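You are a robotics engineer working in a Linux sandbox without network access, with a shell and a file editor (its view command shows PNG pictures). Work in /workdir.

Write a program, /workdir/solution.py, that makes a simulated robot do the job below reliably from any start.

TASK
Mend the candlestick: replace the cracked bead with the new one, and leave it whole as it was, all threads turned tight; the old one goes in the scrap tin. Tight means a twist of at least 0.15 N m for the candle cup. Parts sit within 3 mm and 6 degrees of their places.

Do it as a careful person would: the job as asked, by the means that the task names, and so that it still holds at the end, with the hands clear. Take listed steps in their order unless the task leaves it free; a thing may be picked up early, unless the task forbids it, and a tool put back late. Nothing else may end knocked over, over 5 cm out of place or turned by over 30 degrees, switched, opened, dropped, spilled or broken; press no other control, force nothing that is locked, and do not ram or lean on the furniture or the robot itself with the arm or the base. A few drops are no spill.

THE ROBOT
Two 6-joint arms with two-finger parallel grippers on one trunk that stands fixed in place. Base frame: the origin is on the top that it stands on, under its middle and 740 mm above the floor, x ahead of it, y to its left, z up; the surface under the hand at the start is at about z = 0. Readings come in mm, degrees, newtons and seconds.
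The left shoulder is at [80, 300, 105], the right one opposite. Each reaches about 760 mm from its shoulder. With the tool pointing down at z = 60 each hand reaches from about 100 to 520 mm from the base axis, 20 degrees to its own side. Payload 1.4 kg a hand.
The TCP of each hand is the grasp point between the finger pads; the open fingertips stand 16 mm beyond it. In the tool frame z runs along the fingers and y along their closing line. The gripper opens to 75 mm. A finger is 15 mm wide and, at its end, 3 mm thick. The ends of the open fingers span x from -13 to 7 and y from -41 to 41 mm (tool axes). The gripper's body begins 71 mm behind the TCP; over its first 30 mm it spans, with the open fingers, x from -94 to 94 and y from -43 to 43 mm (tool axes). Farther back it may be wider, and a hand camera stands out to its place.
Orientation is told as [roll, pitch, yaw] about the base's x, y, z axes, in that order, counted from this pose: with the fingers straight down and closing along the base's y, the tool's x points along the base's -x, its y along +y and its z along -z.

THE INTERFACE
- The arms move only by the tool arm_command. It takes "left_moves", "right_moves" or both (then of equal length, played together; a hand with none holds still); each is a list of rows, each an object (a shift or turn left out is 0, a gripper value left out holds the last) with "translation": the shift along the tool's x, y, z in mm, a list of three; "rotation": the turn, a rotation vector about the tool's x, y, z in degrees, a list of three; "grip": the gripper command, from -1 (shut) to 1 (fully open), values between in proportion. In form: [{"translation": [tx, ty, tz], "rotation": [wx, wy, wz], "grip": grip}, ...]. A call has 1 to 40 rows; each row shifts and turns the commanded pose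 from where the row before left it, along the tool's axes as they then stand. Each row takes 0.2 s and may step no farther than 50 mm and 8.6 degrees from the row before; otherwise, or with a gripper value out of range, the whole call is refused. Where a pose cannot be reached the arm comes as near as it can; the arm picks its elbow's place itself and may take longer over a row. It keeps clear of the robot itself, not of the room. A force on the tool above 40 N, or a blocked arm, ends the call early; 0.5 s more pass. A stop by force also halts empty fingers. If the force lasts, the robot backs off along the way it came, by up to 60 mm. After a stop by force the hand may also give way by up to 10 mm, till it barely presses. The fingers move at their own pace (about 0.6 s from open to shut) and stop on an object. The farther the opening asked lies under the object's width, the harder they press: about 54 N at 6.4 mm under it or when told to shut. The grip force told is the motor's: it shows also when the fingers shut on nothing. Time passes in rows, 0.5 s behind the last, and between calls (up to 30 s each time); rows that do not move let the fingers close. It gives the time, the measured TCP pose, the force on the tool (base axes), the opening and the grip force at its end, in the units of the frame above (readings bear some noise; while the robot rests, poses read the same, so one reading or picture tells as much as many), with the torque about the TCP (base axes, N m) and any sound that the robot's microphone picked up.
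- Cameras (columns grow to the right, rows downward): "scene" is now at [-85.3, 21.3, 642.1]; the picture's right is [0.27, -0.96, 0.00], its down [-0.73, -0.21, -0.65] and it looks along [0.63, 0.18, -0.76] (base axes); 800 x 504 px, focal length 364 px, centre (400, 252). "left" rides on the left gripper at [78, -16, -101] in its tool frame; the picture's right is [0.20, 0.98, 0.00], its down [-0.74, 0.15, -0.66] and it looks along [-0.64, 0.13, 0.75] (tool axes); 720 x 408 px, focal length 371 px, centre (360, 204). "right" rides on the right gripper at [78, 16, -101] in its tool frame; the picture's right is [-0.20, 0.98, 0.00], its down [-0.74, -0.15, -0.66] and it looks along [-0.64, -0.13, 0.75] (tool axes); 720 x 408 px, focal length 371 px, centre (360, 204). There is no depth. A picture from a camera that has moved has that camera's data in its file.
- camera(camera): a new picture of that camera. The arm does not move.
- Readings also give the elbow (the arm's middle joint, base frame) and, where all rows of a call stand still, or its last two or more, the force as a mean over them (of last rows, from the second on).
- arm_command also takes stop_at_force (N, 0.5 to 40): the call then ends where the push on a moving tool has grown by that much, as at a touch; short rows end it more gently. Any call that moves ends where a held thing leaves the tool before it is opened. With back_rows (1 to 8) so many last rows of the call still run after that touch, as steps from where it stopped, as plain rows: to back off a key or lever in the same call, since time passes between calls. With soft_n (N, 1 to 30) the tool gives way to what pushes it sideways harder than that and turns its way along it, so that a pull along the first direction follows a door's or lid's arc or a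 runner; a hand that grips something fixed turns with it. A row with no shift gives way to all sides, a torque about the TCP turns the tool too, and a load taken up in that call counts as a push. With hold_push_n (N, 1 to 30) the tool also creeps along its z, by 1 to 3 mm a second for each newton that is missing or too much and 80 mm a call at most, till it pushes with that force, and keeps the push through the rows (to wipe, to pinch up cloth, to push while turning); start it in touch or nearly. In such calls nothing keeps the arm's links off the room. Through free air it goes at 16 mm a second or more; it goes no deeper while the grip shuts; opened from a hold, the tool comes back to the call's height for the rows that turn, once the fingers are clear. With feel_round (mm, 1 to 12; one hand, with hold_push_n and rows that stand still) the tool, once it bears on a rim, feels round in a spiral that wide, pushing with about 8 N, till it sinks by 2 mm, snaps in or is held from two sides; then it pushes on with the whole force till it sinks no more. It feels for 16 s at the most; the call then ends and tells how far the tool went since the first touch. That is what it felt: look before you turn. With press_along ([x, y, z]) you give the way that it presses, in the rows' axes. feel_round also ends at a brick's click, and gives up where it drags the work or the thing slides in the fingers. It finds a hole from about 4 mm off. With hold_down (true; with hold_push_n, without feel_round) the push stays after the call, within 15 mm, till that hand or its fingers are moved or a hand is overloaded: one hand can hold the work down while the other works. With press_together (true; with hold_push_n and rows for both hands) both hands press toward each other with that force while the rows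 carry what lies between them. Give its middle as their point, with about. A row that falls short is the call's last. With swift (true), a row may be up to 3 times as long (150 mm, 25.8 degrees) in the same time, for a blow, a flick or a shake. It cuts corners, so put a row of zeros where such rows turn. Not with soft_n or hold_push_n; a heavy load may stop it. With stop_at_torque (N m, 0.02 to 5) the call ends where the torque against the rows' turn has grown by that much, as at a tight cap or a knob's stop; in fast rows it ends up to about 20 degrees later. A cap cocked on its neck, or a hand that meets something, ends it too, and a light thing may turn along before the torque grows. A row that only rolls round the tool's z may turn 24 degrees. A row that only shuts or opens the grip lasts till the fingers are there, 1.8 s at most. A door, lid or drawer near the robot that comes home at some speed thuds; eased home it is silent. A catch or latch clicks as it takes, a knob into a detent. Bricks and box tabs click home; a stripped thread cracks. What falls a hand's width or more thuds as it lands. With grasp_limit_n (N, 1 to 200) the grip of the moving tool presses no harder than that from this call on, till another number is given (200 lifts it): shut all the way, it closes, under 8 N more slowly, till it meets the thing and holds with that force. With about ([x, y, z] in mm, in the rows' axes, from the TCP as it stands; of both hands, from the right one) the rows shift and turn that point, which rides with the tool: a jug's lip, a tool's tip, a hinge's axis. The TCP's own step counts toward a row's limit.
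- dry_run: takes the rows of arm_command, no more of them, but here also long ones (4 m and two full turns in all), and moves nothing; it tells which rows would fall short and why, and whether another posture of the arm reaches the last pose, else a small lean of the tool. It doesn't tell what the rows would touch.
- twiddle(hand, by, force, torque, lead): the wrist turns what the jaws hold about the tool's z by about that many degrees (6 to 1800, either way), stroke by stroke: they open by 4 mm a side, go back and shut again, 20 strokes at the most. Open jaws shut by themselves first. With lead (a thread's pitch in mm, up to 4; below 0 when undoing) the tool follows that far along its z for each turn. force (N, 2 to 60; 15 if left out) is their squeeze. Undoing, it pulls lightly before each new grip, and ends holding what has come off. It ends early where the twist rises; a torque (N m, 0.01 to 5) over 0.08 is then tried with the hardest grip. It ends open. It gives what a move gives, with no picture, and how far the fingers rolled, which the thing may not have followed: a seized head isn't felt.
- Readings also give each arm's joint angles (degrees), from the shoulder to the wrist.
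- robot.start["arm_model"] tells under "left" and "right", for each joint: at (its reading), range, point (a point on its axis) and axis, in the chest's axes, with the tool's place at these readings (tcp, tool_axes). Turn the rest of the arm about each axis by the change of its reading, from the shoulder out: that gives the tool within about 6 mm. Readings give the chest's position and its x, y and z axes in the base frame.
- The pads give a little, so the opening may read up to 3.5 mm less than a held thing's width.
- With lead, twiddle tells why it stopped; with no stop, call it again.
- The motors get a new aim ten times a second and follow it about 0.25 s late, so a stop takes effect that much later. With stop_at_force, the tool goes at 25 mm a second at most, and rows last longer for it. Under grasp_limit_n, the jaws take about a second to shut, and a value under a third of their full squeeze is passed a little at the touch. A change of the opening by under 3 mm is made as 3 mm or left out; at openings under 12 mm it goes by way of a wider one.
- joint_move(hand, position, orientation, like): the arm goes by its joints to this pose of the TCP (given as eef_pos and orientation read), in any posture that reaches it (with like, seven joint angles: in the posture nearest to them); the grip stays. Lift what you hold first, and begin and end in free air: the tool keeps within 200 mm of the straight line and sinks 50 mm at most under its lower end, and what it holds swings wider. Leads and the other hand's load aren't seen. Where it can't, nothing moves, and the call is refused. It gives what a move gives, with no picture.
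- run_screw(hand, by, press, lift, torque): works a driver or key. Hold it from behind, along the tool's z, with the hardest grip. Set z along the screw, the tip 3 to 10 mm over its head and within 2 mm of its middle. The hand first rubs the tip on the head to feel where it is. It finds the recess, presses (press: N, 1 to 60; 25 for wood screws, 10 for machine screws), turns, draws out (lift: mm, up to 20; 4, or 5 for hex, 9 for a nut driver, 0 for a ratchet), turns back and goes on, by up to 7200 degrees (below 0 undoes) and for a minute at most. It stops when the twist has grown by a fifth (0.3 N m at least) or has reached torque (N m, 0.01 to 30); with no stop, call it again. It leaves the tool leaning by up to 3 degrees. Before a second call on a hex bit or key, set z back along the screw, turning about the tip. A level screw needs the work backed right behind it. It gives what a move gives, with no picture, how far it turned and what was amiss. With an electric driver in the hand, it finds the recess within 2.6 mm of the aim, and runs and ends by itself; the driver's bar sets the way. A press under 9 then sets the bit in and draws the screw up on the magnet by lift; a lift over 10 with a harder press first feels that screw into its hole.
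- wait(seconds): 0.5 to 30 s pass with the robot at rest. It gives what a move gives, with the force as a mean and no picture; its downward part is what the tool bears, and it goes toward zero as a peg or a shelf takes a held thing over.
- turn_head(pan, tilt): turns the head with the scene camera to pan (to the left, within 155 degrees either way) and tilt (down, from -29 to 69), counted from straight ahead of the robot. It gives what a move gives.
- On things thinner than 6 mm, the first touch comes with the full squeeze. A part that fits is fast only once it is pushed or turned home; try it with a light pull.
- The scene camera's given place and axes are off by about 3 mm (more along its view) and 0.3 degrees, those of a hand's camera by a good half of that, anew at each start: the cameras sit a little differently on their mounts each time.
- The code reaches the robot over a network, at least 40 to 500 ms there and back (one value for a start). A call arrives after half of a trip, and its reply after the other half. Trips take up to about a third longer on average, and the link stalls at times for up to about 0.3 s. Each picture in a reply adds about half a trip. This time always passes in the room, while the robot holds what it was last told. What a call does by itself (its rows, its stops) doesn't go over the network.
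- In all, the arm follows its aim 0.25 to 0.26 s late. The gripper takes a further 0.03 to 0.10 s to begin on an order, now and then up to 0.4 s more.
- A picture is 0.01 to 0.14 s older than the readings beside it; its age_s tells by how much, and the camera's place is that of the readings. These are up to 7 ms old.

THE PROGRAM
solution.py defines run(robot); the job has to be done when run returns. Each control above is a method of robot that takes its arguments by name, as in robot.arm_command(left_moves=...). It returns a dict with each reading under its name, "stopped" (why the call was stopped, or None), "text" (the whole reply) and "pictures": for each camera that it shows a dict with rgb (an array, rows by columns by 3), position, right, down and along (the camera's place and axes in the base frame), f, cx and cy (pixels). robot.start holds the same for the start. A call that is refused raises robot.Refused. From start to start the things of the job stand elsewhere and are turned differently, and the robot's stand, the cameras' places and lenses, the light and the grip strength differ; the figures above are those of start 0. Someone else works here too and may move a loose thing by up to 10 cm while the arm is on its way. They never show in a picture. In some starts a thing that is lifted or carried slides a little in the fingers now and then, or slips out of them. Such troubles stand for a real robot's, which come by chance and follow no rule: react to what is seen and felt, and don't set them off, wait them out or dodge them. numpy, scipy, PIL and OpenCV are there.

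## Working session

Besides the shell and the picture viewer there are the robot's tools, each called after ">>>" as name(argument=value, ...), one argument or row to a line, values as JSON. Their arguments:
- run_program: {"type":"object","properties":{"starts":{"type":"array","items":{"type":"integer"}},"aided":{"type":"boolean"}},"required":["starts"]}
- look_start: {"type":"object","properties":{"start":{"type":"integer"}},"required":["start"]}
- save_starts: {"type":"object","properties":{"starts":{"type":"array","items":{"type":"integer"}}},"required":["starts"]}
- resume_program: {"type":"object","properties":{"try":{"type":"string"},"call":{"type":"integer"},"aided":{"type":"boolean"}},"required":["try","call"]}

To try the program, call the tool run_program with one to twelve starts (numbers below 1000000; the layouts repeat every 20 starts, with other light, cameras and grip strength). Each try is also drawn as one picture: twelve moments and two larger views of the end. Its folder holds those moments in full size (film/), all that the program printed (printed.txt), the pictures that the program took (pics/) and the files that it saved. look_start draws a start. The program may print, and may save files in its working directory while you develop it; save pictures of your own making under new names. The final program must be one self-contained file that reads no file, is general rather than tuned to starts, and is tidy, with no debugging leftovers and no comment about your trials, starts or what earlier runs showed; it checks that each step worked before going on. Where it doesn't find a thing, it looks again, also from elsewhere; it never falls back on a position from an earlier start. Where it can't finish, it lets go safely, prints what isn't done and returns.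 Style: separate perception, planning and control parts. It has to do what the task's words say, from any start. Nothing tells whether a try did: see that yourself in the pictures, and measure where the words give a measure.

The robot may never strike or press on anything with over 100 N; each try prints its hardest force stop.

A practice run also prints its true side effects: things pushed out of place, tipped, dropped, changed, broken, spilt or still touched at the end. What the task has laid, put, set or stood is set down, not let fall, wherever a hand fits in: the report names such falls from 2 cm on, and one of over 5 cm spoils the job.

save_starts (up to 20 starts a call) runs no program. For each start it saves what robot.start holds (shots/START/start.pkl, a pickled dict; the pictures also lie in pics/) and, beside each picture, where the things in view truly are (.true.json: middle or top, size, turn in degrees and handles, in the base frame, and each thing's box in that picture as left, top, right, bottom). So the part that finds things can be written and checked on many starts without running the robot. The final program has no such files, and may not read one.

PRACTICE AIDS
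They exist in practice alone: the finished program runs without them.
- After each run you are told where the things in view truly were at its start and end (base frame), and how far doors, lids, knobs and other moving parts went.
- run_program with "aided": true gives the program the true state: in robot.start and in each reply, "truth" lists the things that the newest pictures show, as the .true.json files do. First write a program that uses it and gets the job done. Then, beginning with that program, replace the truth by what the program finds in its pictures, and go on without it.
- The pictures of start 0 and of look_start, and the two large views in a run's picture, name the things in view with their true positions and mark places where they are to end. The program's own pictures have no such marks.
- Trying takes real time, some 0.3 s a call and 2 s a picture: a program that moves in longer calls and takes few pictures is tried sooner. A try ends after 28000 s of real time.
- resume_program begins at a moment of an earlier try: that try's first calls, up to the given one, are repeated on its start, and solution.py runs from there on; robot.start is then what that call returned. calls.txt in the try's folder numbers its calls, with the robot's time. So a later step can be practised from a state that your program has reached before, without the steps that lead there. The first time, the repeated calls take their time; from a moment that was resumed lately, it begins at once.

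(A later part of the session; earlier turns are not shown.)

```bash
cd /workdir/dev; cat src/50_planning.py src/60_arm.py
```

```text
# ======================================================================================
# Planning: what stands where, and poses and routes that keep clear of it.
# ======================================================================================

GRASP_DEPTH = 9.0                                 # from the TCP toward the fingertips to a part's axis
FINGER_SPHERES = np.array([                       # tool x, distance from the pad, tool z, radius
    (-1, 1, 11, 5), (-10, 2, 2, 6), (1, 2, -1, 6), (-21, 4, -14, 9), (-3, 4, -16, 9), (-33, 8, -34, 12),
    (-16, 9, -33, 12), (0, 9, -33, 12), (-4, 17, -53, 15), (-30, 15, -54, 14), (-56, 10, -56, 11),
    (-80, 6, -59, 10)], float)
HAND_SPHERES = np.array([(x, y, -83, 14) for x in (-82, -44, -5) for y in (-34, -11, 11, 34)]
                        + [(-44, 0, -112, 36), (-44, 0, -160, 42), (20, 0, -104, 20), (50, 0, -106, 20)], float)
CAMERA_SPHERES = np.array([(86, -28, -110, 19), (86, -8, -110, 19)], float)
OFF_ROD, OFF_TABLE = (55, 12), (50, 35)           # how far back and up the hand waits before a grasp
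ROBOT_POSTS = [(0, 0, 50, 650), (60, 300, 60, 110), (60, -300, 60, 110)]


@dataclass
class Layout:
    """What the robot knows of the table. Places and poses are those of the middles of undersides."""

    leaflet: np.ndarray
    tabletop: Tabletop
    threaded: list
    loose: dict
    stick: np.ndarray = None
    tin: np.ndarray = None
    pad: np.ndarray = None

    def seat(self, count):
        """The place of the part that has so many others under it on the rod."""
        return self.stick + stack_height(MENDED[:count]) * UP

    def posts(self, without=()):
        """The obstacles as upright cylinders: rows of x, y, radius and top."""
        posts = list(ROBOT_POSTS)
        if self.stick is not None:
            tiers = [(47, 7), (36, 14), (25, 20)]
            if "stack" not in without:
                tiers += [(14, stack_height([])), (ROD_RADIUS, ROD_TOP)]
                tiers += [(part.radius, stack_height(self.threaded[:n + 1])) for n, part in enumerate(self.threaded)]
            posts += [(*self.stick[:2], *tier) for tier in tiers]
        if self.tin is not None and "tin" not in without:
            posts.append((*self.tin[:2], 72, 28))
        if self.pad is not None and "pad" not in without:
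            posts.append((*self.pad[:2], 64, 8))
        if "table" not in without:
            posts.append((0, 0, 2000, 0))
        for part, pose in self.loose.items():
            if part not in without:
                upright, (x, y, z) = abs(pose[2, 2]) > 0.9, part.middle(pose)
                posts.append((x, y, part.radius, z + part.height / 2) if upright
                             else (x, y, np.hypot(part.radius, part.height / 2), z + part.radius))
        return np.array(posts, float)

    def gaps(self, points, without=()):
        """How far each point is from the nearest obstacle."""
        posts = self.posts(without)
        aside = np.linalg.norm(points[:, None, :2] - posts[:, :2], axis=2) - posts[:, 2]
        return np.hypot(np.maximum(aside, 0), np.maximum(points[:, None, 2] - posts[:, 3], 0)).min(axis=1)


def arm_spheres(arm, pose, opening):
    """The hand with what it holds, the forearm and the upper arm, each as rows of x, y, z and radius."""
    pieces = [HAND_SPHERES, CAMERA_SPHERES * (1, arm.model.sign, 1, 1)]
    pieces += [(FINGER_SPHERES + (0, opening / 2, 0, 0)) * (1, side, 1, 1) for side in (-1, 1)]
    if arm.held:
        radius, height = arm.held.radius - 6, arm.held.height
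        rims = [ahead(angle) * radius + z * UP for angle in range(0, 360, 45) for z in (6, height / 2, height - 6)]
        pieces.append(np.c_[apply(arm.hold, rims), np.full(len(rims), 6)])
    hand = np.vstack(pieces)
    hand[:, :3] = apply(pose, hand[:, :3])
    shoulder, elbow, hinge = arm.model.chain(arm.model.motors_for(pose))[2][1:4]
    return (hand, np.c_[np.linspace(elbow, hinge, 6), np.full(6, 42)],
            np.c_[np.linspace(shoulder, elbow, 12), np.full(12, 37)])


def sphere_gaps(spheres, others):
    """How far each of the spheres is from the nearest of the others."""
    return (cdist(spheres[:, :3], others[:, :3]) - others[:, 3]).min(axis=1) - spheres[:, 3]


def upright_grip(part, lean=None):
    """The pose of a part in the tool's frame, when it is taken as planned."""
    axes = leaning(0, part.lean if lean is None else lean)
    return inverse(make_pose(part.grip_height * UP - GRASP_DEPTH * axes[:, 2], axes))


def jaw_opening(part):
    return min(2 * part.radius + 22, 75)


def carrying(hold, place, heading):
    """The tool pose that puts a part, held in this way, upright at this place."""
    return make_pose(place, rot(2, heading)) @ inverse(hold)


def foot_press(stick, heading, out=24, height=19):
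    """The pose in which the shut fingers, one above the other, bear on the dome of the foot."""
    axes = leaning(heading, 50) @ rot(2, 90)
    return make_pose(stick - out * ahead(heading) + height * UP - 16 * axes[:, 2], axes)


def cup_grip(stick, heading, rise):
    """The pose in which the jaws hold the cup by its lip, when it stands so far above its seat."""
    return make_pose(stick + (stack_height(MENDED) - 3.5 + rise) * UP, leaning(heading, 45))


def backed_off(pose, back, up):
    return shifted(pose, up * UP - back * ahead(heading_of(pose[:3, 2])))


class Planner:
    """Chooses poses and routes for one arm."""

    MARGIN, OTHER_ARM_MARGIN = 15.0, 25.0

    def __init__(self, arm, other, layout):
        self.arm, self.other, self.layout = arm, other, layout
        self.model = arm.model

    def bearing(self, place):
        return heading_of(place - self.model.base)

    def gaps(self, poses, opening, without=(), other_poses=()):
        """For each pose, the least gap (mm) between the arm and anything else."""
        arms = [arm_spheres(self.arm, pose, opening) for pose in poses]
        spheres = np.vstack([piece for hand, forearm, _ in arms for piece in (hand, forearm)])
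        local = apply(inverse(self.layout.leaflet), spheres[:, :3])
        outside = np.c_[np.abs(local[:, :2]) - LEAFLET_HALF_SIZE, -local[:, 2]]
        others = np.vstack([piece for pose in [self.other.pose, *other_poses]
                            for piece in arm_spheres(self.other, pose, self.other.opening)])
        gaps = np.min([self.layout.gaps(spheres[:, :3], without) - spheres[:, 3],
                       np.linalg.norm(np.maximum(outside, 0), axis=1) - spheres[:, 3],
                       sphere_gaps(spheres, others) - self.OTHER_ARM_MARGIN], axis=0)
        to_itself = [sphere_gaps(hand, upper_arm).min() for hand, _, upper_arm in arms]
        return np.minimum(gaps.reshape(len(poses), -1).min(axis=1), to_itself)

    def room(self, poses, opening, without=(), other_poses=()):
        """The least gap at any of these poses; -inf where one of them is out of reach."""
        if min(self.model.slack(pose) for pose in poses) < 2:
            return -np.inf
        return self.gaps(poses, opening, without, other_poses).min()

    def best_heading(self, place, poses_for, opening, without=(), offsets=range(-75, 76, 15), usual=0):
        """The heading, near the arm's own bearing, for which the given poses have the most room."""
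        def merit(heading):
            room = self.room(poses_for(heading), opening, without)
            return min(room, 25) - 0.1 * abs(heading - bearing - usual) if room > 8 else -np.inf
        bearing = self.bearing(place)
        merits = {bearing + offset: merit(bearing + offset) for offset in offsets}
        best = max(merits, key=merits.get)
        return best if np.isfinite(merits[best]) else None

    def route(self, goal, opening):
        """Legs, each a list of poses, on the shortest clear way from where the hand is to the goal."""
        ends = [self.arm.goal_pose, goal]
        end_gaps = self.gaps(ends, opening)

        def clear(poses):
            away = cdist([pose[:3, 3] for pose in poses], [end[:3, 3] for end in ends])
            need = np.minimum((end_gaps - 1.5 + 0.15 * away).min(axis=1), self.MARGIN)
            return np.all(self.gaps(poses, opening) >= need)

        for count in (0, 30, 120):
            stops = ends + [pose for pose in self._stops(ends, count) if self.model.slack(pose) > 3 and clear([pose])]
            angles = np.array([self.model.motors_for(pose) for pose in stops])
            costs, legs = cdist(angles, angles) + 15, {}
            for _ in range(300):
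                before = dijkstra(costs, indices=0, return_predecessors=True)[1]
                if before[1] < 0:
                    break
                path = [1]
                while path[0] != 0:
                    path.insert(0, before[path[0]])
                for a, b in itertools.pairwise(path):
                    if (a, b) not in legs:
                        legs[a, b] = self.swing(stops[a], stops[b])
                        if not clear(legs[a, b]):
                            costs[a, b] = costs[b, a] = np.inf
                            break
                else:
                    return [legs[pair] for pair in itertools.pairwise(path)]
        return None

    def _stops(self, ends, count):
        """Poses by which a route may go: back from and above its ends, and so many scattered ones."""
        if count == 0:
            return []
        stops = [backed_off(end, back, up) @ make_pose(np.zeros(3), rot(1, -up / 10)) for end in ends
                 for back in (0, 45, 100) for up in (0, 45, 100, 170) if back or up]
        chance, bearings = np.random.default_rng(count), [self.bearing(end[:3, 3]) for end in ends]
        for _ in range(count):
            bearing = chance.uniform(min(bearings) - 30, max(bearings) + 30)
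            place = at_height(self.model.base + chance.uniform(200, 400) * ahead(bearing), chance.uniform(90, 330))
            stops.append(make_pose(place, leaning(bearing + chance.uniform(-40, 40), chance.uniform(25, 65))))
        return stops

    def swing(self, first, last):
        """Poses on the way that the joints take evenly, eased at both ends."""
        a, b = self.model.motors_for(first), self.model.motors_for(last)
        count = len(blend(first, last, 20, 4.5)) + 1
        shares = (1 - np.cos(np.pi * np.arange(1, count + 1) / count)) / 2
        return [self.model.true_pose(a + (b - a) * share) for share in shares]

    def look_pose(self, target, distance, headings, dips, without, other_poses=()):
        """The first pose with room in which the camera sees the target between the open fingers."""
        eye = self.model.mount[:3, 3]
        sighted = eye + distance * unit(Calibration.OPEN_FINGERTIPS.mean(axis=0) - eye)
        for heading, dip in itertools.product(headings, dips):
            axes = leaning(heading, 57 - dip)
            pose = make_pose(target - axes @ sighted, axes)
            line = np.linspace(apply(pose, eye), target, 20)[:-4]
            if (self.layout.gaps(line, [*without, "table"]).min() > 15
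                    and self.room([pose], 75, other_poses=other_poses) > 16):
                return pose
        return None

    def look_poses(self, target, distance, dips, without):
        """Poses for two looks at the target, one from each side; the nearer comes first."""
        offsets = np.array([28, 42, 56, 70, 85, 18])
        poses = [self.look_pose(target, distance, self.bearing(target) + side * offsets, dips, without)
                 for side in (-1, 1)]
        if all(pose is None for pose in poses):
            poses = [self.look_pose(target, distance, [self.bearing(target)], dips, without)]
        return sorted((pose for pose in poses if pose is not None),
                      key=lambda pose: np.linalg.norm(pose[:3, 3] - self.arm.pose[:3, 3]))

    def watch_pose(self, other_poses):
        """A pose in which the camera sees the rod's tip from the side, while the other hand works there."""
        target, working = self.layout.stick + 150 * UP, other_poses[0][:3, 2]
        headings = self.bearing(target) + np.arange(-60, 61, 10)
        along = {heading: ahead(heading) @ ahead(heading_of(working)) for heading in headings}
        headings = sorted((h for h in headings if -0.88 < along[h] < 0.35), key=lambda h: abs(along[h] + 0.3))
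        poses = (self.look_pose(target, distance, headings, (12, 24, 2), ["stack"], other_poses)
                 for distance in (240, 280))
        return next((pose for pose in poses if pose is not None), None)

    def stroke(self):
        """The first and last heading of the widest turn of the cup that the hand has room for."""
        stick = self.layout.stick
        headings = self.bearing(stick) + np.arange(-50, 51, 10)
        labels, count = ndimage.label([self.room([cup_grip(stick, h, 0)], 55, ["stack"]) > 10 for h in headings])
        widest = headings[labels == np.bincount(labels)[1:].argmax() + 1] if count else []
        return (widest[0], widest[-1]) if len(widest) > 2 else None

    def overview_poses(self):
        """Poses from which the camera sees much of the table, from above."""
        poses = [self.high_pose(bearing, 280, 22) for bearing in (5, 40, -30, -60)]
        return [pose for pose in poses if self.room([pose], 75) > 15]

    def calibration_poses(self, chance):
        """Varied poses, from the arm's own side to the middle, that face the back of the table."""
        for y in np.linspace(330, 20, 10):
            while True:
                place = np.array([chance.uniform(220, 350), y * self.model.sign, chance.uniform(255, 320)])
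                heading = heading_of(LEAFLET_ABOUT - place) + chance.uniform(-25, 25)
                pose = make_pose(place, leaning(heading, chance.uniform(25, 48)) @ rot(2, chance.uniform(-25, 25)))
                if self.model.slack(pose) > 4:
                    yield pose
                    break

    def high_pose(self, bearing, reach=230, lean=42):
        heading = bearing * self.model.sign
        return make_pose(at_height(self.model.base + reach * ahead(heading), 260), leaning(heading, lean))

    def parking_spot(self, part):
        """A bare place for a part, near the candlestick, that leaves room for all that is to come."""
        layout = self.layout
        spots = [at_height(self.model.base + reach * ahead(bearing * self.model.sign), 0)
                 for reach in range(240, 500, 15) for bearing in range(-85, 95, 3)]
        spots.sort(key=lambda spot: apart(spot, layout.stick) + 0.5 * apart(spot, self.model.base))
        for (spacing, room, lanes), spot in itertools.product([(50, 15, 1), (28, 10, 1), (24, 9, 0.75)], spots):
            if (layout.gaps(spot[None], ["table"])[0] > part.radius + spacing and self._leaves_room(spot, part, lanes)
                    and layout.tabletop.is_bare(spot, part.radius + spacing)):
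                pose = carrying(upright_grip(part), spot, self.bearing(spot))
                if self.room([pose, backed_off(pose, *OFF_TABLE)], jaw_opening(part), ["table"]) > room:
                    return spot
        return None

    def _leaves_room(self, spot, part, share):
        """Whether a part there stays out of the lanes to the things that are wanted before it."""
        layout, bases = self.layout, (self.model.base, self.other.model.base)
        lanes = [(layout.stick, base, 100, 220) for base in bases] + [(layout.tin, min(bases, key=lambda b: b[1]), 110, 160)]
        lanes += [(pose[:3, 3], self.model.base, other.radius + 42, 180) for other, pose in layout.loose.items()
                  if other not in MENDED or part not in MENDED or MENDED.index(other) < MENDED.index(part)]
        for place, base, width, length in lanes:
            way = unit(at_height(base - place, 0))
            if apart(spot, place + way * np.clip((spot - place) @ way, 0, length)) < share * width + part.radius:
                return False
        return True
# ======================================================================================
# Control, part 1: one arm, moved along true poses in spite of its friction and softness.
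# ======================================================================================


class Trouble(Exception):
    """A step did not go as planned."""


class Arm:
    """Turns true tool poses into rows, and keeps what the robot last reported of this arm."""

    FRICTION = np.array([0.22, 0.33, 0.45, 0.42, 0.3, 0.3])    # degrees that a moving motor trails
    BACKLASH = np.array([0.12, 0, 0, 0, 0, 0])                 # degrees that a link trails its motor
    SOFTNESS = 1 / np.radians([80, 80, 80, 10, 10, 10])        # degrees for each N m
    FULL_OPENING = 75.0

    def __init__(self, robot, side):
        self.robot, self.side, self.model = robot, side, Kinematics(side, robot.start)
        self.reply = robot.start
        self.friction = self.FRICTION + self.BACKLASH
        self.held, self.hold = None, None         # the part in the jaws, and its pose in the tool's frame
        self.way_out = None                       # while the hand is among things: a pose straight out of them
        self._start_afresh()

    @property
    def motors(self):
        return self.model.solve(read_tool_pose(self.reply, self.side)) - self._backlash()

    @property
    def pose(self):
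        return self.model.true_pose(self.motors)

    @property
    def goal_pose(self):
        return self.model.true_pose(self.goal)

    @property
    def opening(self):
        return self.reply[self.side + "_grip_width"]

    @property
    def twist(self):
        return self.reply[self.side + "_wrist_torque"][2]

    def snapshot(self):
        """The motors' angles and a picture taken at them."""
        picture = self.robot.camera(camera=self.side)["pictures"][self.side]
        return self.model.motors_at(picture) - self._backlash(), picture

    def look(self):
        motors, picture = self.snapshot()
        return View(picture, self.model.true_pose(motors) @ self.model.mount)

    def follow(self, poses, press=0.0, opening=None, **options):
        """One row for each pose; press (N, one value or one a pose) bears down on what is touched."""
        if min(self.model.slack(pose) for pose in poses) < 0:
            raise Trouble(f"a place is out of the {self.side} arm's reach")
        commands = []
        for pose, force in zip(poses, np.broadcast_to(press, len(poses))):
            motors = self.model.motors_for(pose)
            self.lead = np.clip(self.lead + 3 * (motors - self.goal), -self.friction, self.friction)
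            self.goal = motors
            commands.append(motors + self.lead + force * self._give(motors))
        self._send(commands, opening, **options)

    def move(self, poses, opening=None):
        """A move through free air, whose miss teaches friction and the drift of the aim."""
        self.follow(poses, opening=opening)
        trail = np.clip(self.goal - self.motors, -0.3, 0.3) * np.trunc(self.lead / self.friction)
        self.friction = np.clip(self.friction + 0.05 * trail, 0.6 * self.FRICTION, 2.5 * self.FRICTION)
        wanted, reached = self.model.chain(self.goal)[0], self.model.chain(self.motors)[0]
        turn = from_rotvec(0.3 * to_rotvec(reached[:3, :3] @ wanted[:3, :3].T))
        self.aim = make_pose(self.aim[:3, 3] + 0.3 * (reached - wanted)[:3, 3], turn @ self.aim[:3, :3])

    def line(self, pose, step=10.0):
        self.move(blend(self.goal_pose, pose, step, 4.0))

    def push(self, pose, step, press=0.0):
        """A straight move in touch with something."""
        self.follow(blend(self.goal_pose, pose, step, 4.0), press)

    def turn_against(self, poses, press, torque):
        """Follows the poses until the twist against the turn has grown by this much; tells if it has."""
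        try:
            self.follow(poses, press, stop_at_torque=torque)
        except Trouble as trouble:
            if "torque" not in str(trouble):
                raise
            return True
        return False

    def settle(self, tolerance, tries=4):
        """Creeps on to the goal, each joint led by as much as it was just seen to trail."""
        for _ in range(tries):
            if np.linalg.norm((self.pose - self.goal_pose)[:3, 3]) < tolerance:
                return
            miss, trail = self.goal - self.motors, self.model.solve(self.aim) - self.motors
            onward = np.sign(miss) * np.maximum(trail * np.sign(miss), 0.7 * self.friction)
            lead = np.where(np.abs(miss) < 0.08, trail, onward)
            self.lead = np.clip(lead, -self.friction, self.friction)
            self._send([self.goal + lead])

    def set_jaws(self, opening, squeeze=None):
        limit = {} if squeeze is None else {"grasp_limit_n": squeeze}
        self._call([{"grip": self._grip_value(opening)}], **limit)

    def grips(self, part):
        """Whether the closed jaws stand as wide as this part."""
        return -6 < self.opening - 2 * part.radius < 3

    def _start_afresh(self):
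        self.lead = np.zeros(6)
        self.aim, self.goal = read_tool_pose(self.reply, self.side), self.motors

    def _backlash(self):
        return self.BACKLASH * self.lead / self.friction

    def _grip_value(self, opening):
        return float(np.clip(2 * opening / self.FULL_OPENING - 1, -1, 1))

    def _give(self, motors):
        """By how much the joints must be aimed past a pose to press down with 1 N there."""
        pose, axes, points = self.model.chain(motors)
        return -np.cross(axes, pose[:3, 3] - points)[:, 2] / 1000 * (self.SOFTNESS + self.model.SAG)

    def _send(self, commands, opening=None, **options):
        """Rows are rounded as the robot rounds them, so that the aim kept here stays true."""
        rows = []
        for command in commands:
            for pose in blend(self.aim, self.model.chain(command)[0], 45.0, 8.0):
                step = inverse(self.aim) @ pose
                shift, turn = step[:3, 3].round(1), to_rotvec(step[:3, :3]).round(2)
                self.aim = self.aim @ make_pose(shift, from_rotvec(turn))
                rows.append({"translation": shift.tolist(), "rotation": turn.tolist()})
        if opening is not None:
            rows[0]["grip"] = self._grip_value(opening)
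        for first in range(0, len(rows), 40):
            self._call(rows[first:first + 40], **options)

    def _call(self, rows, **options):
        self.reply = self.robot.arm_command(**{self.side + "_moves": rows}, **options)
        miss = np.linalg.norm(self.reply[self.side + "_eef_pos"] - self.aim[:3, 3])
        if self.reply["stopped"] or ("out of reach" in self.reply["text"] and miss > 12):
            self._start_afresh()
            raise Trouble(self.reply["stopped"] or f"the {self.side} arm fell short")
```

```bash
cd /workdir/dev; cat src/70_scout.py src/80_job.py
```

```text
# ======================================================================================
# Control, part 2: moving the cameras about, to keep the layout up to date.
# ======================================================================================


class Scout:
    """Calibrates the arms, takes them from place to place and looks for things."""

    GOOD_FIT = 0.23

    def __init__(self, robot):
        self.robot = robot
        self.left, self.right = self.arms = [Arm(robot, side) for side in ("left", "right")]
        self.calibration = None
        self.layout = Layout(None, Tabletop(), list(AS_FOUND), {})
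        self.plan = {arm: Planner(arm, other, self.layout) for arm, other in (self.arms, self.arms[::-1])}

    def calibrate(self):
        """Both hands photograph the leaflet from many poses, high above everything on the table."""
        for arm in self.arms:
            arm.line(make_pose(arm.pose[:3, 3] + (-50, 25 * arm.model.sign, 60), leaning(0, 22)), 25)
            arm.move(self.plan[arm].swing(arm.goal_pose, self.plan[arm].high_pose(35)), arm.FULL_OPENING)
        self.robot.turn_head(pan=5, tilt=50)
        for attempt in range(3):
            self.calibration = Calibration({arm.side: arm.model for arm in self.arms}, self._scene_picture())
            for arm in self.arms:
                planner = self.plan[arm]
                for pose in planner.calibration_poses(np.random.default_rng(attempt)):
                    arm.move(planner.swing(arm.goal_pose, pose))
                    self.calibration.add(arm.side, *arm.snapshot())
                arm.move(planner.swing(arm.goal_pose, planner.high_pose(35)))
            self.calibration.locate_cameras()
            if self.calibration.locate_leaflet():
                self.calibration.refine()
                if min(self.calibration.refine().values()) >= 6:
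                    self.layout.leaflet = self.calibration.leaflet
                    return
        raise Trouble("the arms could not be calibrated on the leaflet")

    def survey(self):
        """Finds the candlestick, the tin and the new bead, and takes the table's height from the foot."""
        self._search_stick()
        self.locate_tin()
        self._search_new_bead()
        self.layout.pad = at_height(self.layout.loose[NEW_BEAD][:3, 3], 0)
        self.locate_stick(depth=16)
        self.calibration.lower_world(self.layout.stick[2])
        self.layout.stick[2] = 0
        self.layout.tabletop.add(self._scene_view())

    def go(self, arm, pose, opening=None):
        legs = self.plan[arm].route(pose, max(arm.opening, opening or 0))
        if legs is None:
            raise Trouble(f"the {arm.side} hand has no clear way")
        for leg in legs:
            arm.move(leg, opening)

    def rest(self, arm):
        pose = self.plan[arm].high_pose(35)
        if np.abs(pose - arm.goal_pose).max() > 20:
            self.go(arm, pose)

    def edges(self, view, target=None):
        """The edges in a view, but for those that the arms cover: all of them, or those before a target."""
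        spheres = np.vstack([piece for arm in self.arms for piece in arm_spheres(arm, arm.pose, arm.opening)])
        if target is not None:
            spheres = spheres[(spheres[:, :2] - target[:2]) @ unit(target[:2] - view.origin[:2]) < 10]
        return Edges(view, covered_by(view, spheres))

    def locate_stick(self, depth=5):
        """Measures where the candlestick stands; gives the views that it was measured in."""
        profile = stack_profile(self.layout.threaded)
        for _ in range(3):
            edges = self._look_at(at_height(self.layout.stick, 85), 290, (20, 10, 32, 0), ["stack"])
            pose, score = fit_outline(profile, make_pose(at_height(self.layout.stick, 0)), edges, (15, 15, depth))
            if score > self.GOOD_FIT:
                self.layout.stick = pose[:3, 3]
                return edges
            self._search_stick()
        raise Trouble("the candlestick was not found")

    def confirm_stick(self, arm):
        """Corrects the candlestick's place by a look from where the hand is."""
        layout, edges = self.layout, self.edges(arm.look(), self.layout.stick)
        pose, score = sight(stack_profile(layout.threaded), make_pose(layout.stick), edges, (12, 12, 6))
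        if score < self.GOOD_FIT:
            raise Trouble("the candlestick is not where it was")
        layout.stick = pose[:3, 3]
        return edges

    def locate_part(self, part):
        """Measures where a loose part stands: where two lines of sight cross, or one meets its level."""
        pose = self.layout.loose[part]
        edges = self._look_at(part.middle(pose), 260, (32, 44, 22, 56), [part])
        fits = [sight(part.profile, pose, one, (16, 8, 12)) for one in edges]
        if min(score for _, score in fits) < self.GOOD_FIT:
            del self.layout.loose[part]
            raise Trouble(f"the {part.name} is not where it was")
        eyes, middles = np.array([one.view.origin for one in edges]), np.array([part.middle(fit) for fit, _ in fits])
        if len(edges) == 2:
            middle = crossing(eyes, middles - eyes)
        else:
            middle = edges[0].view.on_level(edges[0].view.project(middles[0]), part.middle(pose)[2])
        self.layout.loose[part] = shifted(pose, middle - part.middle(pose))

    def confirm_part(self, arm, part):
        """Corrects a loose part's place, across the line of sight, by a look from where the hand is."""
        pose = self.layout.loose.pop(part)
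        pose, score = sight(part.profile, pose, self.edges(arm.look(), pose[:3, 3]), (10, 0, 9))
        if score < self.GOOD_FIT:
            raise Trouble(f"the {part.name} is not where it was")
        self.layout.loose[part] = pose

    def measure_hold(self, arm, watcher):
        """Measures how the held part stands to the rod: each hand's camera tells it across its own sight."""
        layout, part = self.layout, arm.held
        side, own = (self.edges(camera.look(), layout.stick) for camera in (watcher, arm))
        profile = stack_profile(layout.threaded)
        side_stick, score = sight(profile, make_pose(layout.stick), side, (15, 15, 6))
        if score < self.GOOD_FIT:
            raise Trouble("the candlestick is not where it was")
        own_stick, _ = sight(profile, side_stick, own, (8, 0, 6))
        own_part, _ = sight(part.profile, arm.pose @ arm.hold, Edges(own.view), (3, 0, 7))
        side_part, _ = sight(part.profile, shifted(own_part, (side_stick - own_stick)[:3, 3]),
                             Edges(side.view), (12, 0, 5))
        ways = [across(own.view, layout.stick), across(side.view, layout.stick), UP]
        seen = [(own_part - own_stick)[:3, 3], (side_part - side_stick)[:3, 3], (side_part - side_stick)[:3, 3]]
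        offset = np.linalg.solve(ways, np.einsum("ni,ni->n", ways, seen))
        layout.stick = own_stick[:3, 3]
        arm.hold = inverse(arm.pose) @ make_pose(layout.stick + offset, own_part[:3, :3])
        return offset

    def find_part(self, part):
        if part is NEW_BEAD:
            self._search_new_bead()
            self.locate_part(part)
        else:
            for view in self._overviews(self.left):
                pass
            raise Trouble(f"the {part.name} was not found")

    def locate_tin(self):
        for view in self._overviews(self.right):
            place = find_tin(self.edges(view), self.layout.leaflet)
            if place is not None:
                self.layout.tin = place
                return
        raise Trouble("the scrap tin was not found")

    def _search_stick(self):
        for view in self._overviews(self.left):
            pose, score = search_outline(stack_profile(self.layout.threaded), [self.edges(view)], WORK_AREA, 45)
            if score > self.GOOD_FIT:
                self.layout.stick = pose[:3, 3]
                return
        raise Trouble("the candlestick was not found")

    def _search_new_bead(self):
        layout = self.layout
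        for view in self._overviews(self.left):
            old = view.on_level(view.project(layout.stick + 50 * UP), 20)
            for place in find_green_beads(view, layout.leaflet):
                if min(apart(place, old), apart(place, layout.tin) - 30) > 30:
                    layout.loose[NEW_BEAD] = make_pose(at_height(place, 6))
                    return
        raise Trouble("the new bead was not found")

    def _look_at(self, target, distance, dips, without):
        """Views of the target from two sides, by whichever free hand has room for them; else the head's view."""
        options = {arm: self.plan[arm].look_poses(target, distance, dips, without)
                   for arm in self.arms if not arm.held}
        arm = max(options, key=lambda option: len(options[option]))
        edges = []
        for pose in options[arm]:
            self.go(arm, pose, arm.FULL_OPENING)
            edges.append(self.edges(arm.look(), target))
        return edges or [self.edges(self._scene_view())]

    def _overviews(self, arm):
        """Wide views of the table: from the head, and from a hand for as long as more are wanted."""
        yield self._scene_view()
        for pose in self.plan[arm].overview_poses():
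            self.go(arm, pose)
            yield arm.look()
            yield self._scene_view()

    def _scene_picture(self):
        return self.robot.camera(camera="scene")["pictures"]["scene"]

    def _scene_view(self):
        view = self.calibration.scene_view(self._scene_picture())
        self.layout.tabletop.add(view)
        return view
# ======================================================================================
# Control, part 3: the job.
# ======================================================================================


class Mender:
    """Takes the candlestick down to its cracked bead and builds it up again with the new one."""

    SQUEEZE = 30.0                                # N
    CLEAR_OF_ROD = ROD_TOP + 22
    SNUG, TIGHT = 0.12, 0.24                      # N m
    MOST_TROUBLES = 3

    def __init__(self, robot):
        self.robot, self.scout = robot, Scout(robot)
        self.left, self.right = self.arms = self.scout.arms
        self.layout, self.plan, self.go = self.scout.layout, self.scout.plan, self.scout.go
        self.scrapped = self.tight = self.done = False

    def mend(self):
        self.scout.calibrate()
        self.scout.survey()
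        self.carry_on()

    def carry_on(self):
        troubles = 0
        while not self.done and troubles < self.MOST_TROUBLES:
            try:
                self.next_step()
            except (Trouble, self.robot.Refused) as trouble:
                print(f"Trouble: {trouble}.")
                troubles += 1
                self.recover()

    def next_step(self):
        threaded, loose = self.layout.threaded, self.layout.loose
        wanted = None if OLD_BEAD in threaded or CUP in threaded else MENDED[len(threaded)]
        holder = next((arm for arm in self.arms if arm.held), None)
        missing = [part for part in [*MENDED, *[OLD_BEAD] * (not self.scrapped)] if part not in [*threaded, *loose]]
        if holder and holder.held is OLD_BEAD:
            self.put_in_tin(holder)
        elif holder and holder.held is wanted and self._held_fit_for_rod(holder):
            self.thread_on(holder)
        elif holder:
            self.park(holder)
        elif missing:
            self.scout.find_part(missing[0])
        elif threaded == AS_FOUND:
            self.unscrew_cup()
        elif OLD_BEAD in threaded:
            self.take_from_rod(self.right if threaded == [OLD_BEAD] else self.left)
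        elif not self.scrapped:
            self.take_from_table(OLD_BEAD)
        elif wanted:
            self.take_from_table(wanted)
        elif not self.tight:
            self.tighten_cup()
        else:
            self.inspect()

    def recover(self):
        """Brings both hands out into the open, and looks again at the candlestick."""
        for arm in self.arms:
            if arm.held and not arm.grips(arm.held):
                arm.held = None
            if arm.way_out is not None:
                if not arm.held and arm.opening > 10:
                    arm.set_jaws(arm.opening + 25)
                self._leave(arm)
        for arm in self.arms:
            self.scout.rest(arm)
        self.scout.locate_stick()

    def inspect(self):
        self.scout.locate_stick()
        for arm in self.arms:
            self.scout.rest(arm)
        self.scout.locate_tin()
        self.done = True

    # ---- taking and letting go

    def take_from_rod(self, arm):
        threaded = self.layout.threaded
        part, count = threaded[-1], len(threaded) - 1
        self.scout.rest(self.plan[arm].other)
        hold = upright_grip(part)
        heading = self._heading_at_rod(arm, part, hold, self.layout.seat(count))
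        self.go(arm, backed_off(carrying(hold, self.layout.seat(count), heading), *OFF_ROD), jaw_opening(part))
        edges = self.scout.confirm_stick(arm)
        if not sits_on_rod(part, self.layout.seat(count), [edges]):
            raise Trouble(f"the {part.name} is not on the rod")
        self._grasp(arm, part, make_pose(self.layout.seat(count), rot(2, heading)), hold)
        self._lift_off_rod(arm, heading, 4)

    def take_from_table(self, part):
        arm = self.left
        self.scout.locate_part(part)
        self.scout.rest(self.plan[arm].other)
        for lean in (part.lean, 20):
            hold = upright_grip(part, lean)
            heading = self._heading_on_table(arm, part, hold, self.layout.loose[part][:3, 3])
            if heading is not None:
                break
        else:
            raise Trouble(f"the hand has no room at the {part.name}")
        self.go(arm, backed_off(carrying(hold, self.layout.loose[part][:3, 3], heading), *OFF_TABLE), jaw_opening(part))
        self.scout.confirm_part(arm, part)
        self._grasp(arm, part, make_pose(self.layout.loose[part][:3, 3], rot(2, heading)), hold)
        del self.layout.loose[part]
        arm.way_out = shifted(arm.goal_pose, 45 * UP)
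        self._leave(arm, 6)
        self._check_grip(arm)

    def park(self, arm):
        part = arm.held
        spot = self.plan[arm].parking_spot(part)
        if spot is None:
            raise Trouble(f"there is no place to put the {part.name}")
        pose = carrying(arm.hold, spot, self.plan[arm].bearing(spot))
        self.go(arm, shifted(pose, 45 * UP))
        self._set_down(arm, pose, OFF_TABLE, jaw_opening(part))
        self.layout.loose[part] = make_pose(spot)
        self._leave(arm)
        self.scout.confirm_part(arm, part)

    def put_in_tin(self, arm):
        self.scout.locate_tin()
        place, hold = self.layout.tin + 5 * UP, upright_grip(arm.held, 25)
        heading = self._heading_on_table(arm, arm.held, hold, place, ["tin"])
        if heading is None:
            raise Trouble("the hand has no room at the scrap tin")
        pose = carrying(hold, place, heading)
        self.go(arm, backed_off(pose, 40, 55))
        if not shows_tin(self.scout.edges(arm.look()), place):
            raise Trouble("the scrap tin is not where it was")
        self._set_down(arm, pose, (20, 60), arm.opening + 12)
        self.scrapped = True
        self._leave(arm)

    def thread_on(self, arm):
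        part, layout, watcher = arm.held, self.layout, self.plan[arm].other
        count = len(layout.threaded)
        heading = self._heading_at_rod(arm, part, arm.hold, layout.seat(count))

        def over_foot(height):
            return carrying(arm.hold, layout.stick + height * UP, heading)

        self.go(arm, over_foot(self.CLEAR_OF_ROD))
        seated = carrying(arm.hold, layout.seat(count), heading)
        watch = self.plan[watcher].watch_pose([seated, backed_off(seated, *OFF_ROD)])
        if watch is not None:
            self.go(watcher, watch, watcher.FULL_OPENING)
        self._check_grip(arm)
        arm.way_out = arm.goal_pose
        for _ in range(3):
            arm.line(over_foot(ROD_TOP + 9), 4)
            if watch is None or np.hypot(*self.scout.measure_hold(arm, watcher)[:2]) < 3.5:
                break
        arm.line(over_foot(ROD_TOP + 3), 2)
        arm.settle(0.8)
        self._feel_for_hole(arm, over_foot(ROD_TOP))
        if part is CUP:
            self.scout.measure_hold(arm, watcher)
        seated = over_foot(stack_height(layout.threaded) + (THREAD_TURNS * THREAD_PITCH if part is CUP else 0))
        arm.push(shifted(seated, -2 * UP), 4)
        self._check_grip(arm)
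        if arm.pose[2, 3] > seated[2, 3] + 4:
            raise Trouble(f"the {part.name} did not go down the rod")
        layout.threaded.append(part)
        self._let_go(arm, OFF_ROD, jaw_opening(part))
        self._leave(arm)
        if part is not CUP and not sits_on_rod(part, layout.seat(count), [self.scout.confirm_stick(arm)]):
            raise Trouble(f"the {part.name} is not on the rod")

    def _feel_for_hole(self, arm, on_tip):
        """Rubs the held part lightly to and fro over the rod's tip until it sinks on to the rod."""
        arm.follow([on_tip] * 2, press=[2, 4])
        angle, offset = heading_of(arm.pose[:3, 3] - on_tip[:3, 3]), np.zeros(3)
        for count, turn in enumerate([180, 160, 140, 170, 120] * 4):
            if arm.pose[2, 3] < on_tip[2, 3] - (3.2 if arm.held is CUP else 6):
                return
            angle += turn
            end = shifted(on_tip, (4 + count / 10) * ahead(angle))
            arm.push(shifted(end, offset), 2.5, press=4)
            offset += 0.3 * at_height(end[:3, 3] - arm.pose[:3, 3], 0)
        raise Trouble(f"the {arm.held.name} did not find the rod")

    def _held_fit_for_rod(self, arm):
        """Whether the fingers lean from the part's axis about as they must at the rod."""
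        return abs(np.degrees(np.arccos(-arm.hold[2, 2])) - arm.held.lean) < 8

    def _heading_at_rod(self, arm, part, hold, seat):
        def poses_for(heading):
            seated = carrying(hold, seat, heading)
            return [seated, backed_off(seated, *OFF_ROD), carrying(hold, at_height(seat, self.CLEAR_OF_ROD), heading)]
        heading = self.plan[arm].best_heading(seat, poses_for, jaw_opening(part), ["stack"])
        if heading is None:
            raise Trouble("the hand has no room at the candlestick")
        return heading

    def _heading_on_table(self, arm, part, hold, place, without=()):
        def poses_for(heading):
            return [carrying(hold, place, heading), backed_off(carrying(hold, place, heading), *OFF_TABLE)]
        floor = ["table", "pad"] if apart(place, self.layout.pad) < 70 else ["table"]
        return self.plan[arm].best_heading(place, poses_for, jaw_opening(part), [part, *floor, *without])

    def _grasp(self, arm, part, part_pose, hold):
        pose, arm.way_out = part_pose @ inverse(hold), arm.goal_pose
        away = arm.goal_pose[:3, 3] - pose[:3, 3]
        away -= pose[:3, 1] * (away @ pose[:3, 1])
        arm.line(shifted(pose, 0.6 * away))
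        arm.line(shifted(pose, 0.2 * away))
        arm.line(pose, 3)
        arm.settle(1.2)
        self._close_on(arm, part, part_pose)

    def _close_on(self, arm, part, part_pose):
        hold = inverse(arm.pose) @ part_pose
        self._squeeze(arm, part, self.SQUEEZE)
        hold[1, 3] -= apply(hold, part.grip_height * UP)[1]
        arm.held, arm.hold = part, hold

    def _squeeze(self, arm, part, force):
        """The jaws are not told to shut all the way, lest they seize the rod if the part slips out."""
        arm.set_jaws(2 * part.radius - 11, force)
        if not arm.grips(part):
            raise Trouble(f"the jaws missed the {part.name}")

    def _check_grip(self, arm):
        if not arm.grips(arm.held):
            raise Trouble(f"the {arm.held.name} slipped out of the jaws")

    def _lift_off_rod(self, arm, heading, step):
        self.layout.threaded.pop()
        arm.way_out = carrying(arm.hold, self.layout.stick + self.CLEAR_OF_ROD * UP, heading)
        self._leave(arm, step)
        self._check_grip(arm)

    def _set_down(self, arm, pose, stand_off, opening):
        arm.way_out = arm.goal_pose
        arm.line(shifted(pose, 10 * UP), 7)
        self._check_grip(arm)
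        arm.push(shifted(pose, -5 * UP), 1.5)
        self._let_go(arm, stand_off, opening)

    def _let_go(self, arm, stand_off, opening):
        arm.set_jaws(opening)
        arm.held, arm.way_out = None, backed_off(arm.goal_pose, *stand_off)

    def _leave(self, arm, step=8):
        arm.push(arm.way_out, step)
        arm.way_out = None

    # ---- the cup's thread

    def unscrew_cup(self):
        arm = self.left
        self._hold_foot(14)
        first, last = self._reach_for_cup(0)
        turned = rise = 0
        while turned < THREAD_TURNS * 360 + 60:
            self._regrip_cup(first, rise, self.SQUEEZE)
            turned += last - first
            rise = min(turned / 360, THREAD_TURNS) * THREAD_PITCH
            arm.follow(blend(arm.goal_pose, cup_grip(self.layout.stick, last, rise), 10, 7))
        self._close_on(arm, CUP, make_pose(self.layout.seat(len(MENDED) - 1) + rise * UP, rot(2, last)))
        self._lift_off_rod(arm, last, 2)
        self._release_foot()

    def tighten_cup(self):
        arm = self.left
        self._hold_foot(20)
        first, last = self._reach_for_cup(THREAD_TURNS * THREAD_PITCH)
        turned, snug = 0, False
        while not self.tight:
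            if turned > (THREAD_TURNS + 2) * 360:
                raise Trouble("the candle cup does not get tight")
            rise = max(THREAD_TURNS - turned / 360, 0) * THREAD_PITCH
            self._regrip_cup(last, rise, 200)
            poses = blend(arm.goal_pose, cup_grip(self.layout.stick, first, rise), 10, 2.5 if snug else 6)
            stopped = arm.turn_against(poses, 4, self.TIGHT if snug else self.SNUG)
            turned += last - heading_of(arm.pose[:3, 2])
            self.tight, snug = snug and stopped, stopped
        self._release_cup(0)
        self._release_foot()

    def _reach_for_cup(self, rise):
        """Brings the open jaws round the cup, and gives the first and last heading of a stroke."""
        arm, stroke = self.left, self.plan[self.left].stroke()
        if stroke is None:
            raise Trouble("the hand has no room to turn the candle cup")
        middle = np.mean(stroke)
        self.go(arm, backed_off(cup_grip(self.layout.stick, middle, rise), *OFF_ROD), 55)
        self.scout.confirm_stick(arm)
        arm.way_out = arm.goal_pose
        arm.line(cup_grip(self.layout.stick, middle, rise), 6)
        return stroke

    def _regrip_cup(self, heading, rise, force):
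        self.left.set_jaws(50)
        self.left.move(blend(self.left.goal_pose, cup_grip(self.layout.stick, heading, rise), 10, 7.5))
        self._squeeze(self.left, CUP, force)

    def _release_cup(self, rise):
        arm = self.left
        arm.set_jaws(50)
        arm.move(blend(arm.goal_pose, cup_grip(self.layout.stick, heading_of(arm.way_out[:3, 2]), rise), 10, 7.5))
        self._leave(arm)

    def _hold_foot(self, force):
        arm = self.right
        self.scout.rest(self.left)
        stick = self.layout.stick
        heading = self.plan[arm].best_heading(
            stick, lambda h: [foot_press(stick, h, 24, 40), foot_press(stick, h, 75, 80)], 0, ["stack"],
            offsets=range(-20, 61, 10), usual=30)
        if heading is None:
            raise Trouble("the right hand has no room at the foot")
        self.go(arm, foot_press(stick, heading, 75, 80), 0)
        self.scout.confirm_stick(arm)
        stick, arm.way_out = self.layout.stick, arm.goal_pose
        arm.line(foot_press(stick, heading, 32, 42))
        arm.line(foot_press(stick, heading, 24, 28), 4)
        arm.settle(1.2)
        arm.push(foot_press(stick, heading), 3)
        arm.follow([arm.goal_pose] * 6, press=np.linspace(0, force, 6))

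    def _release_foot(self):
        arm = self.right
        arm.follow([arm.goal_pose] * 4, press=[10, 6, 3, 0])
        arm.push(backed_off(arm.goal_pose, 5, 15), 5)
        self._leave(arm)
        self.scout.rest(arm)


def run(robot):
    Mender(robot).mend()
```

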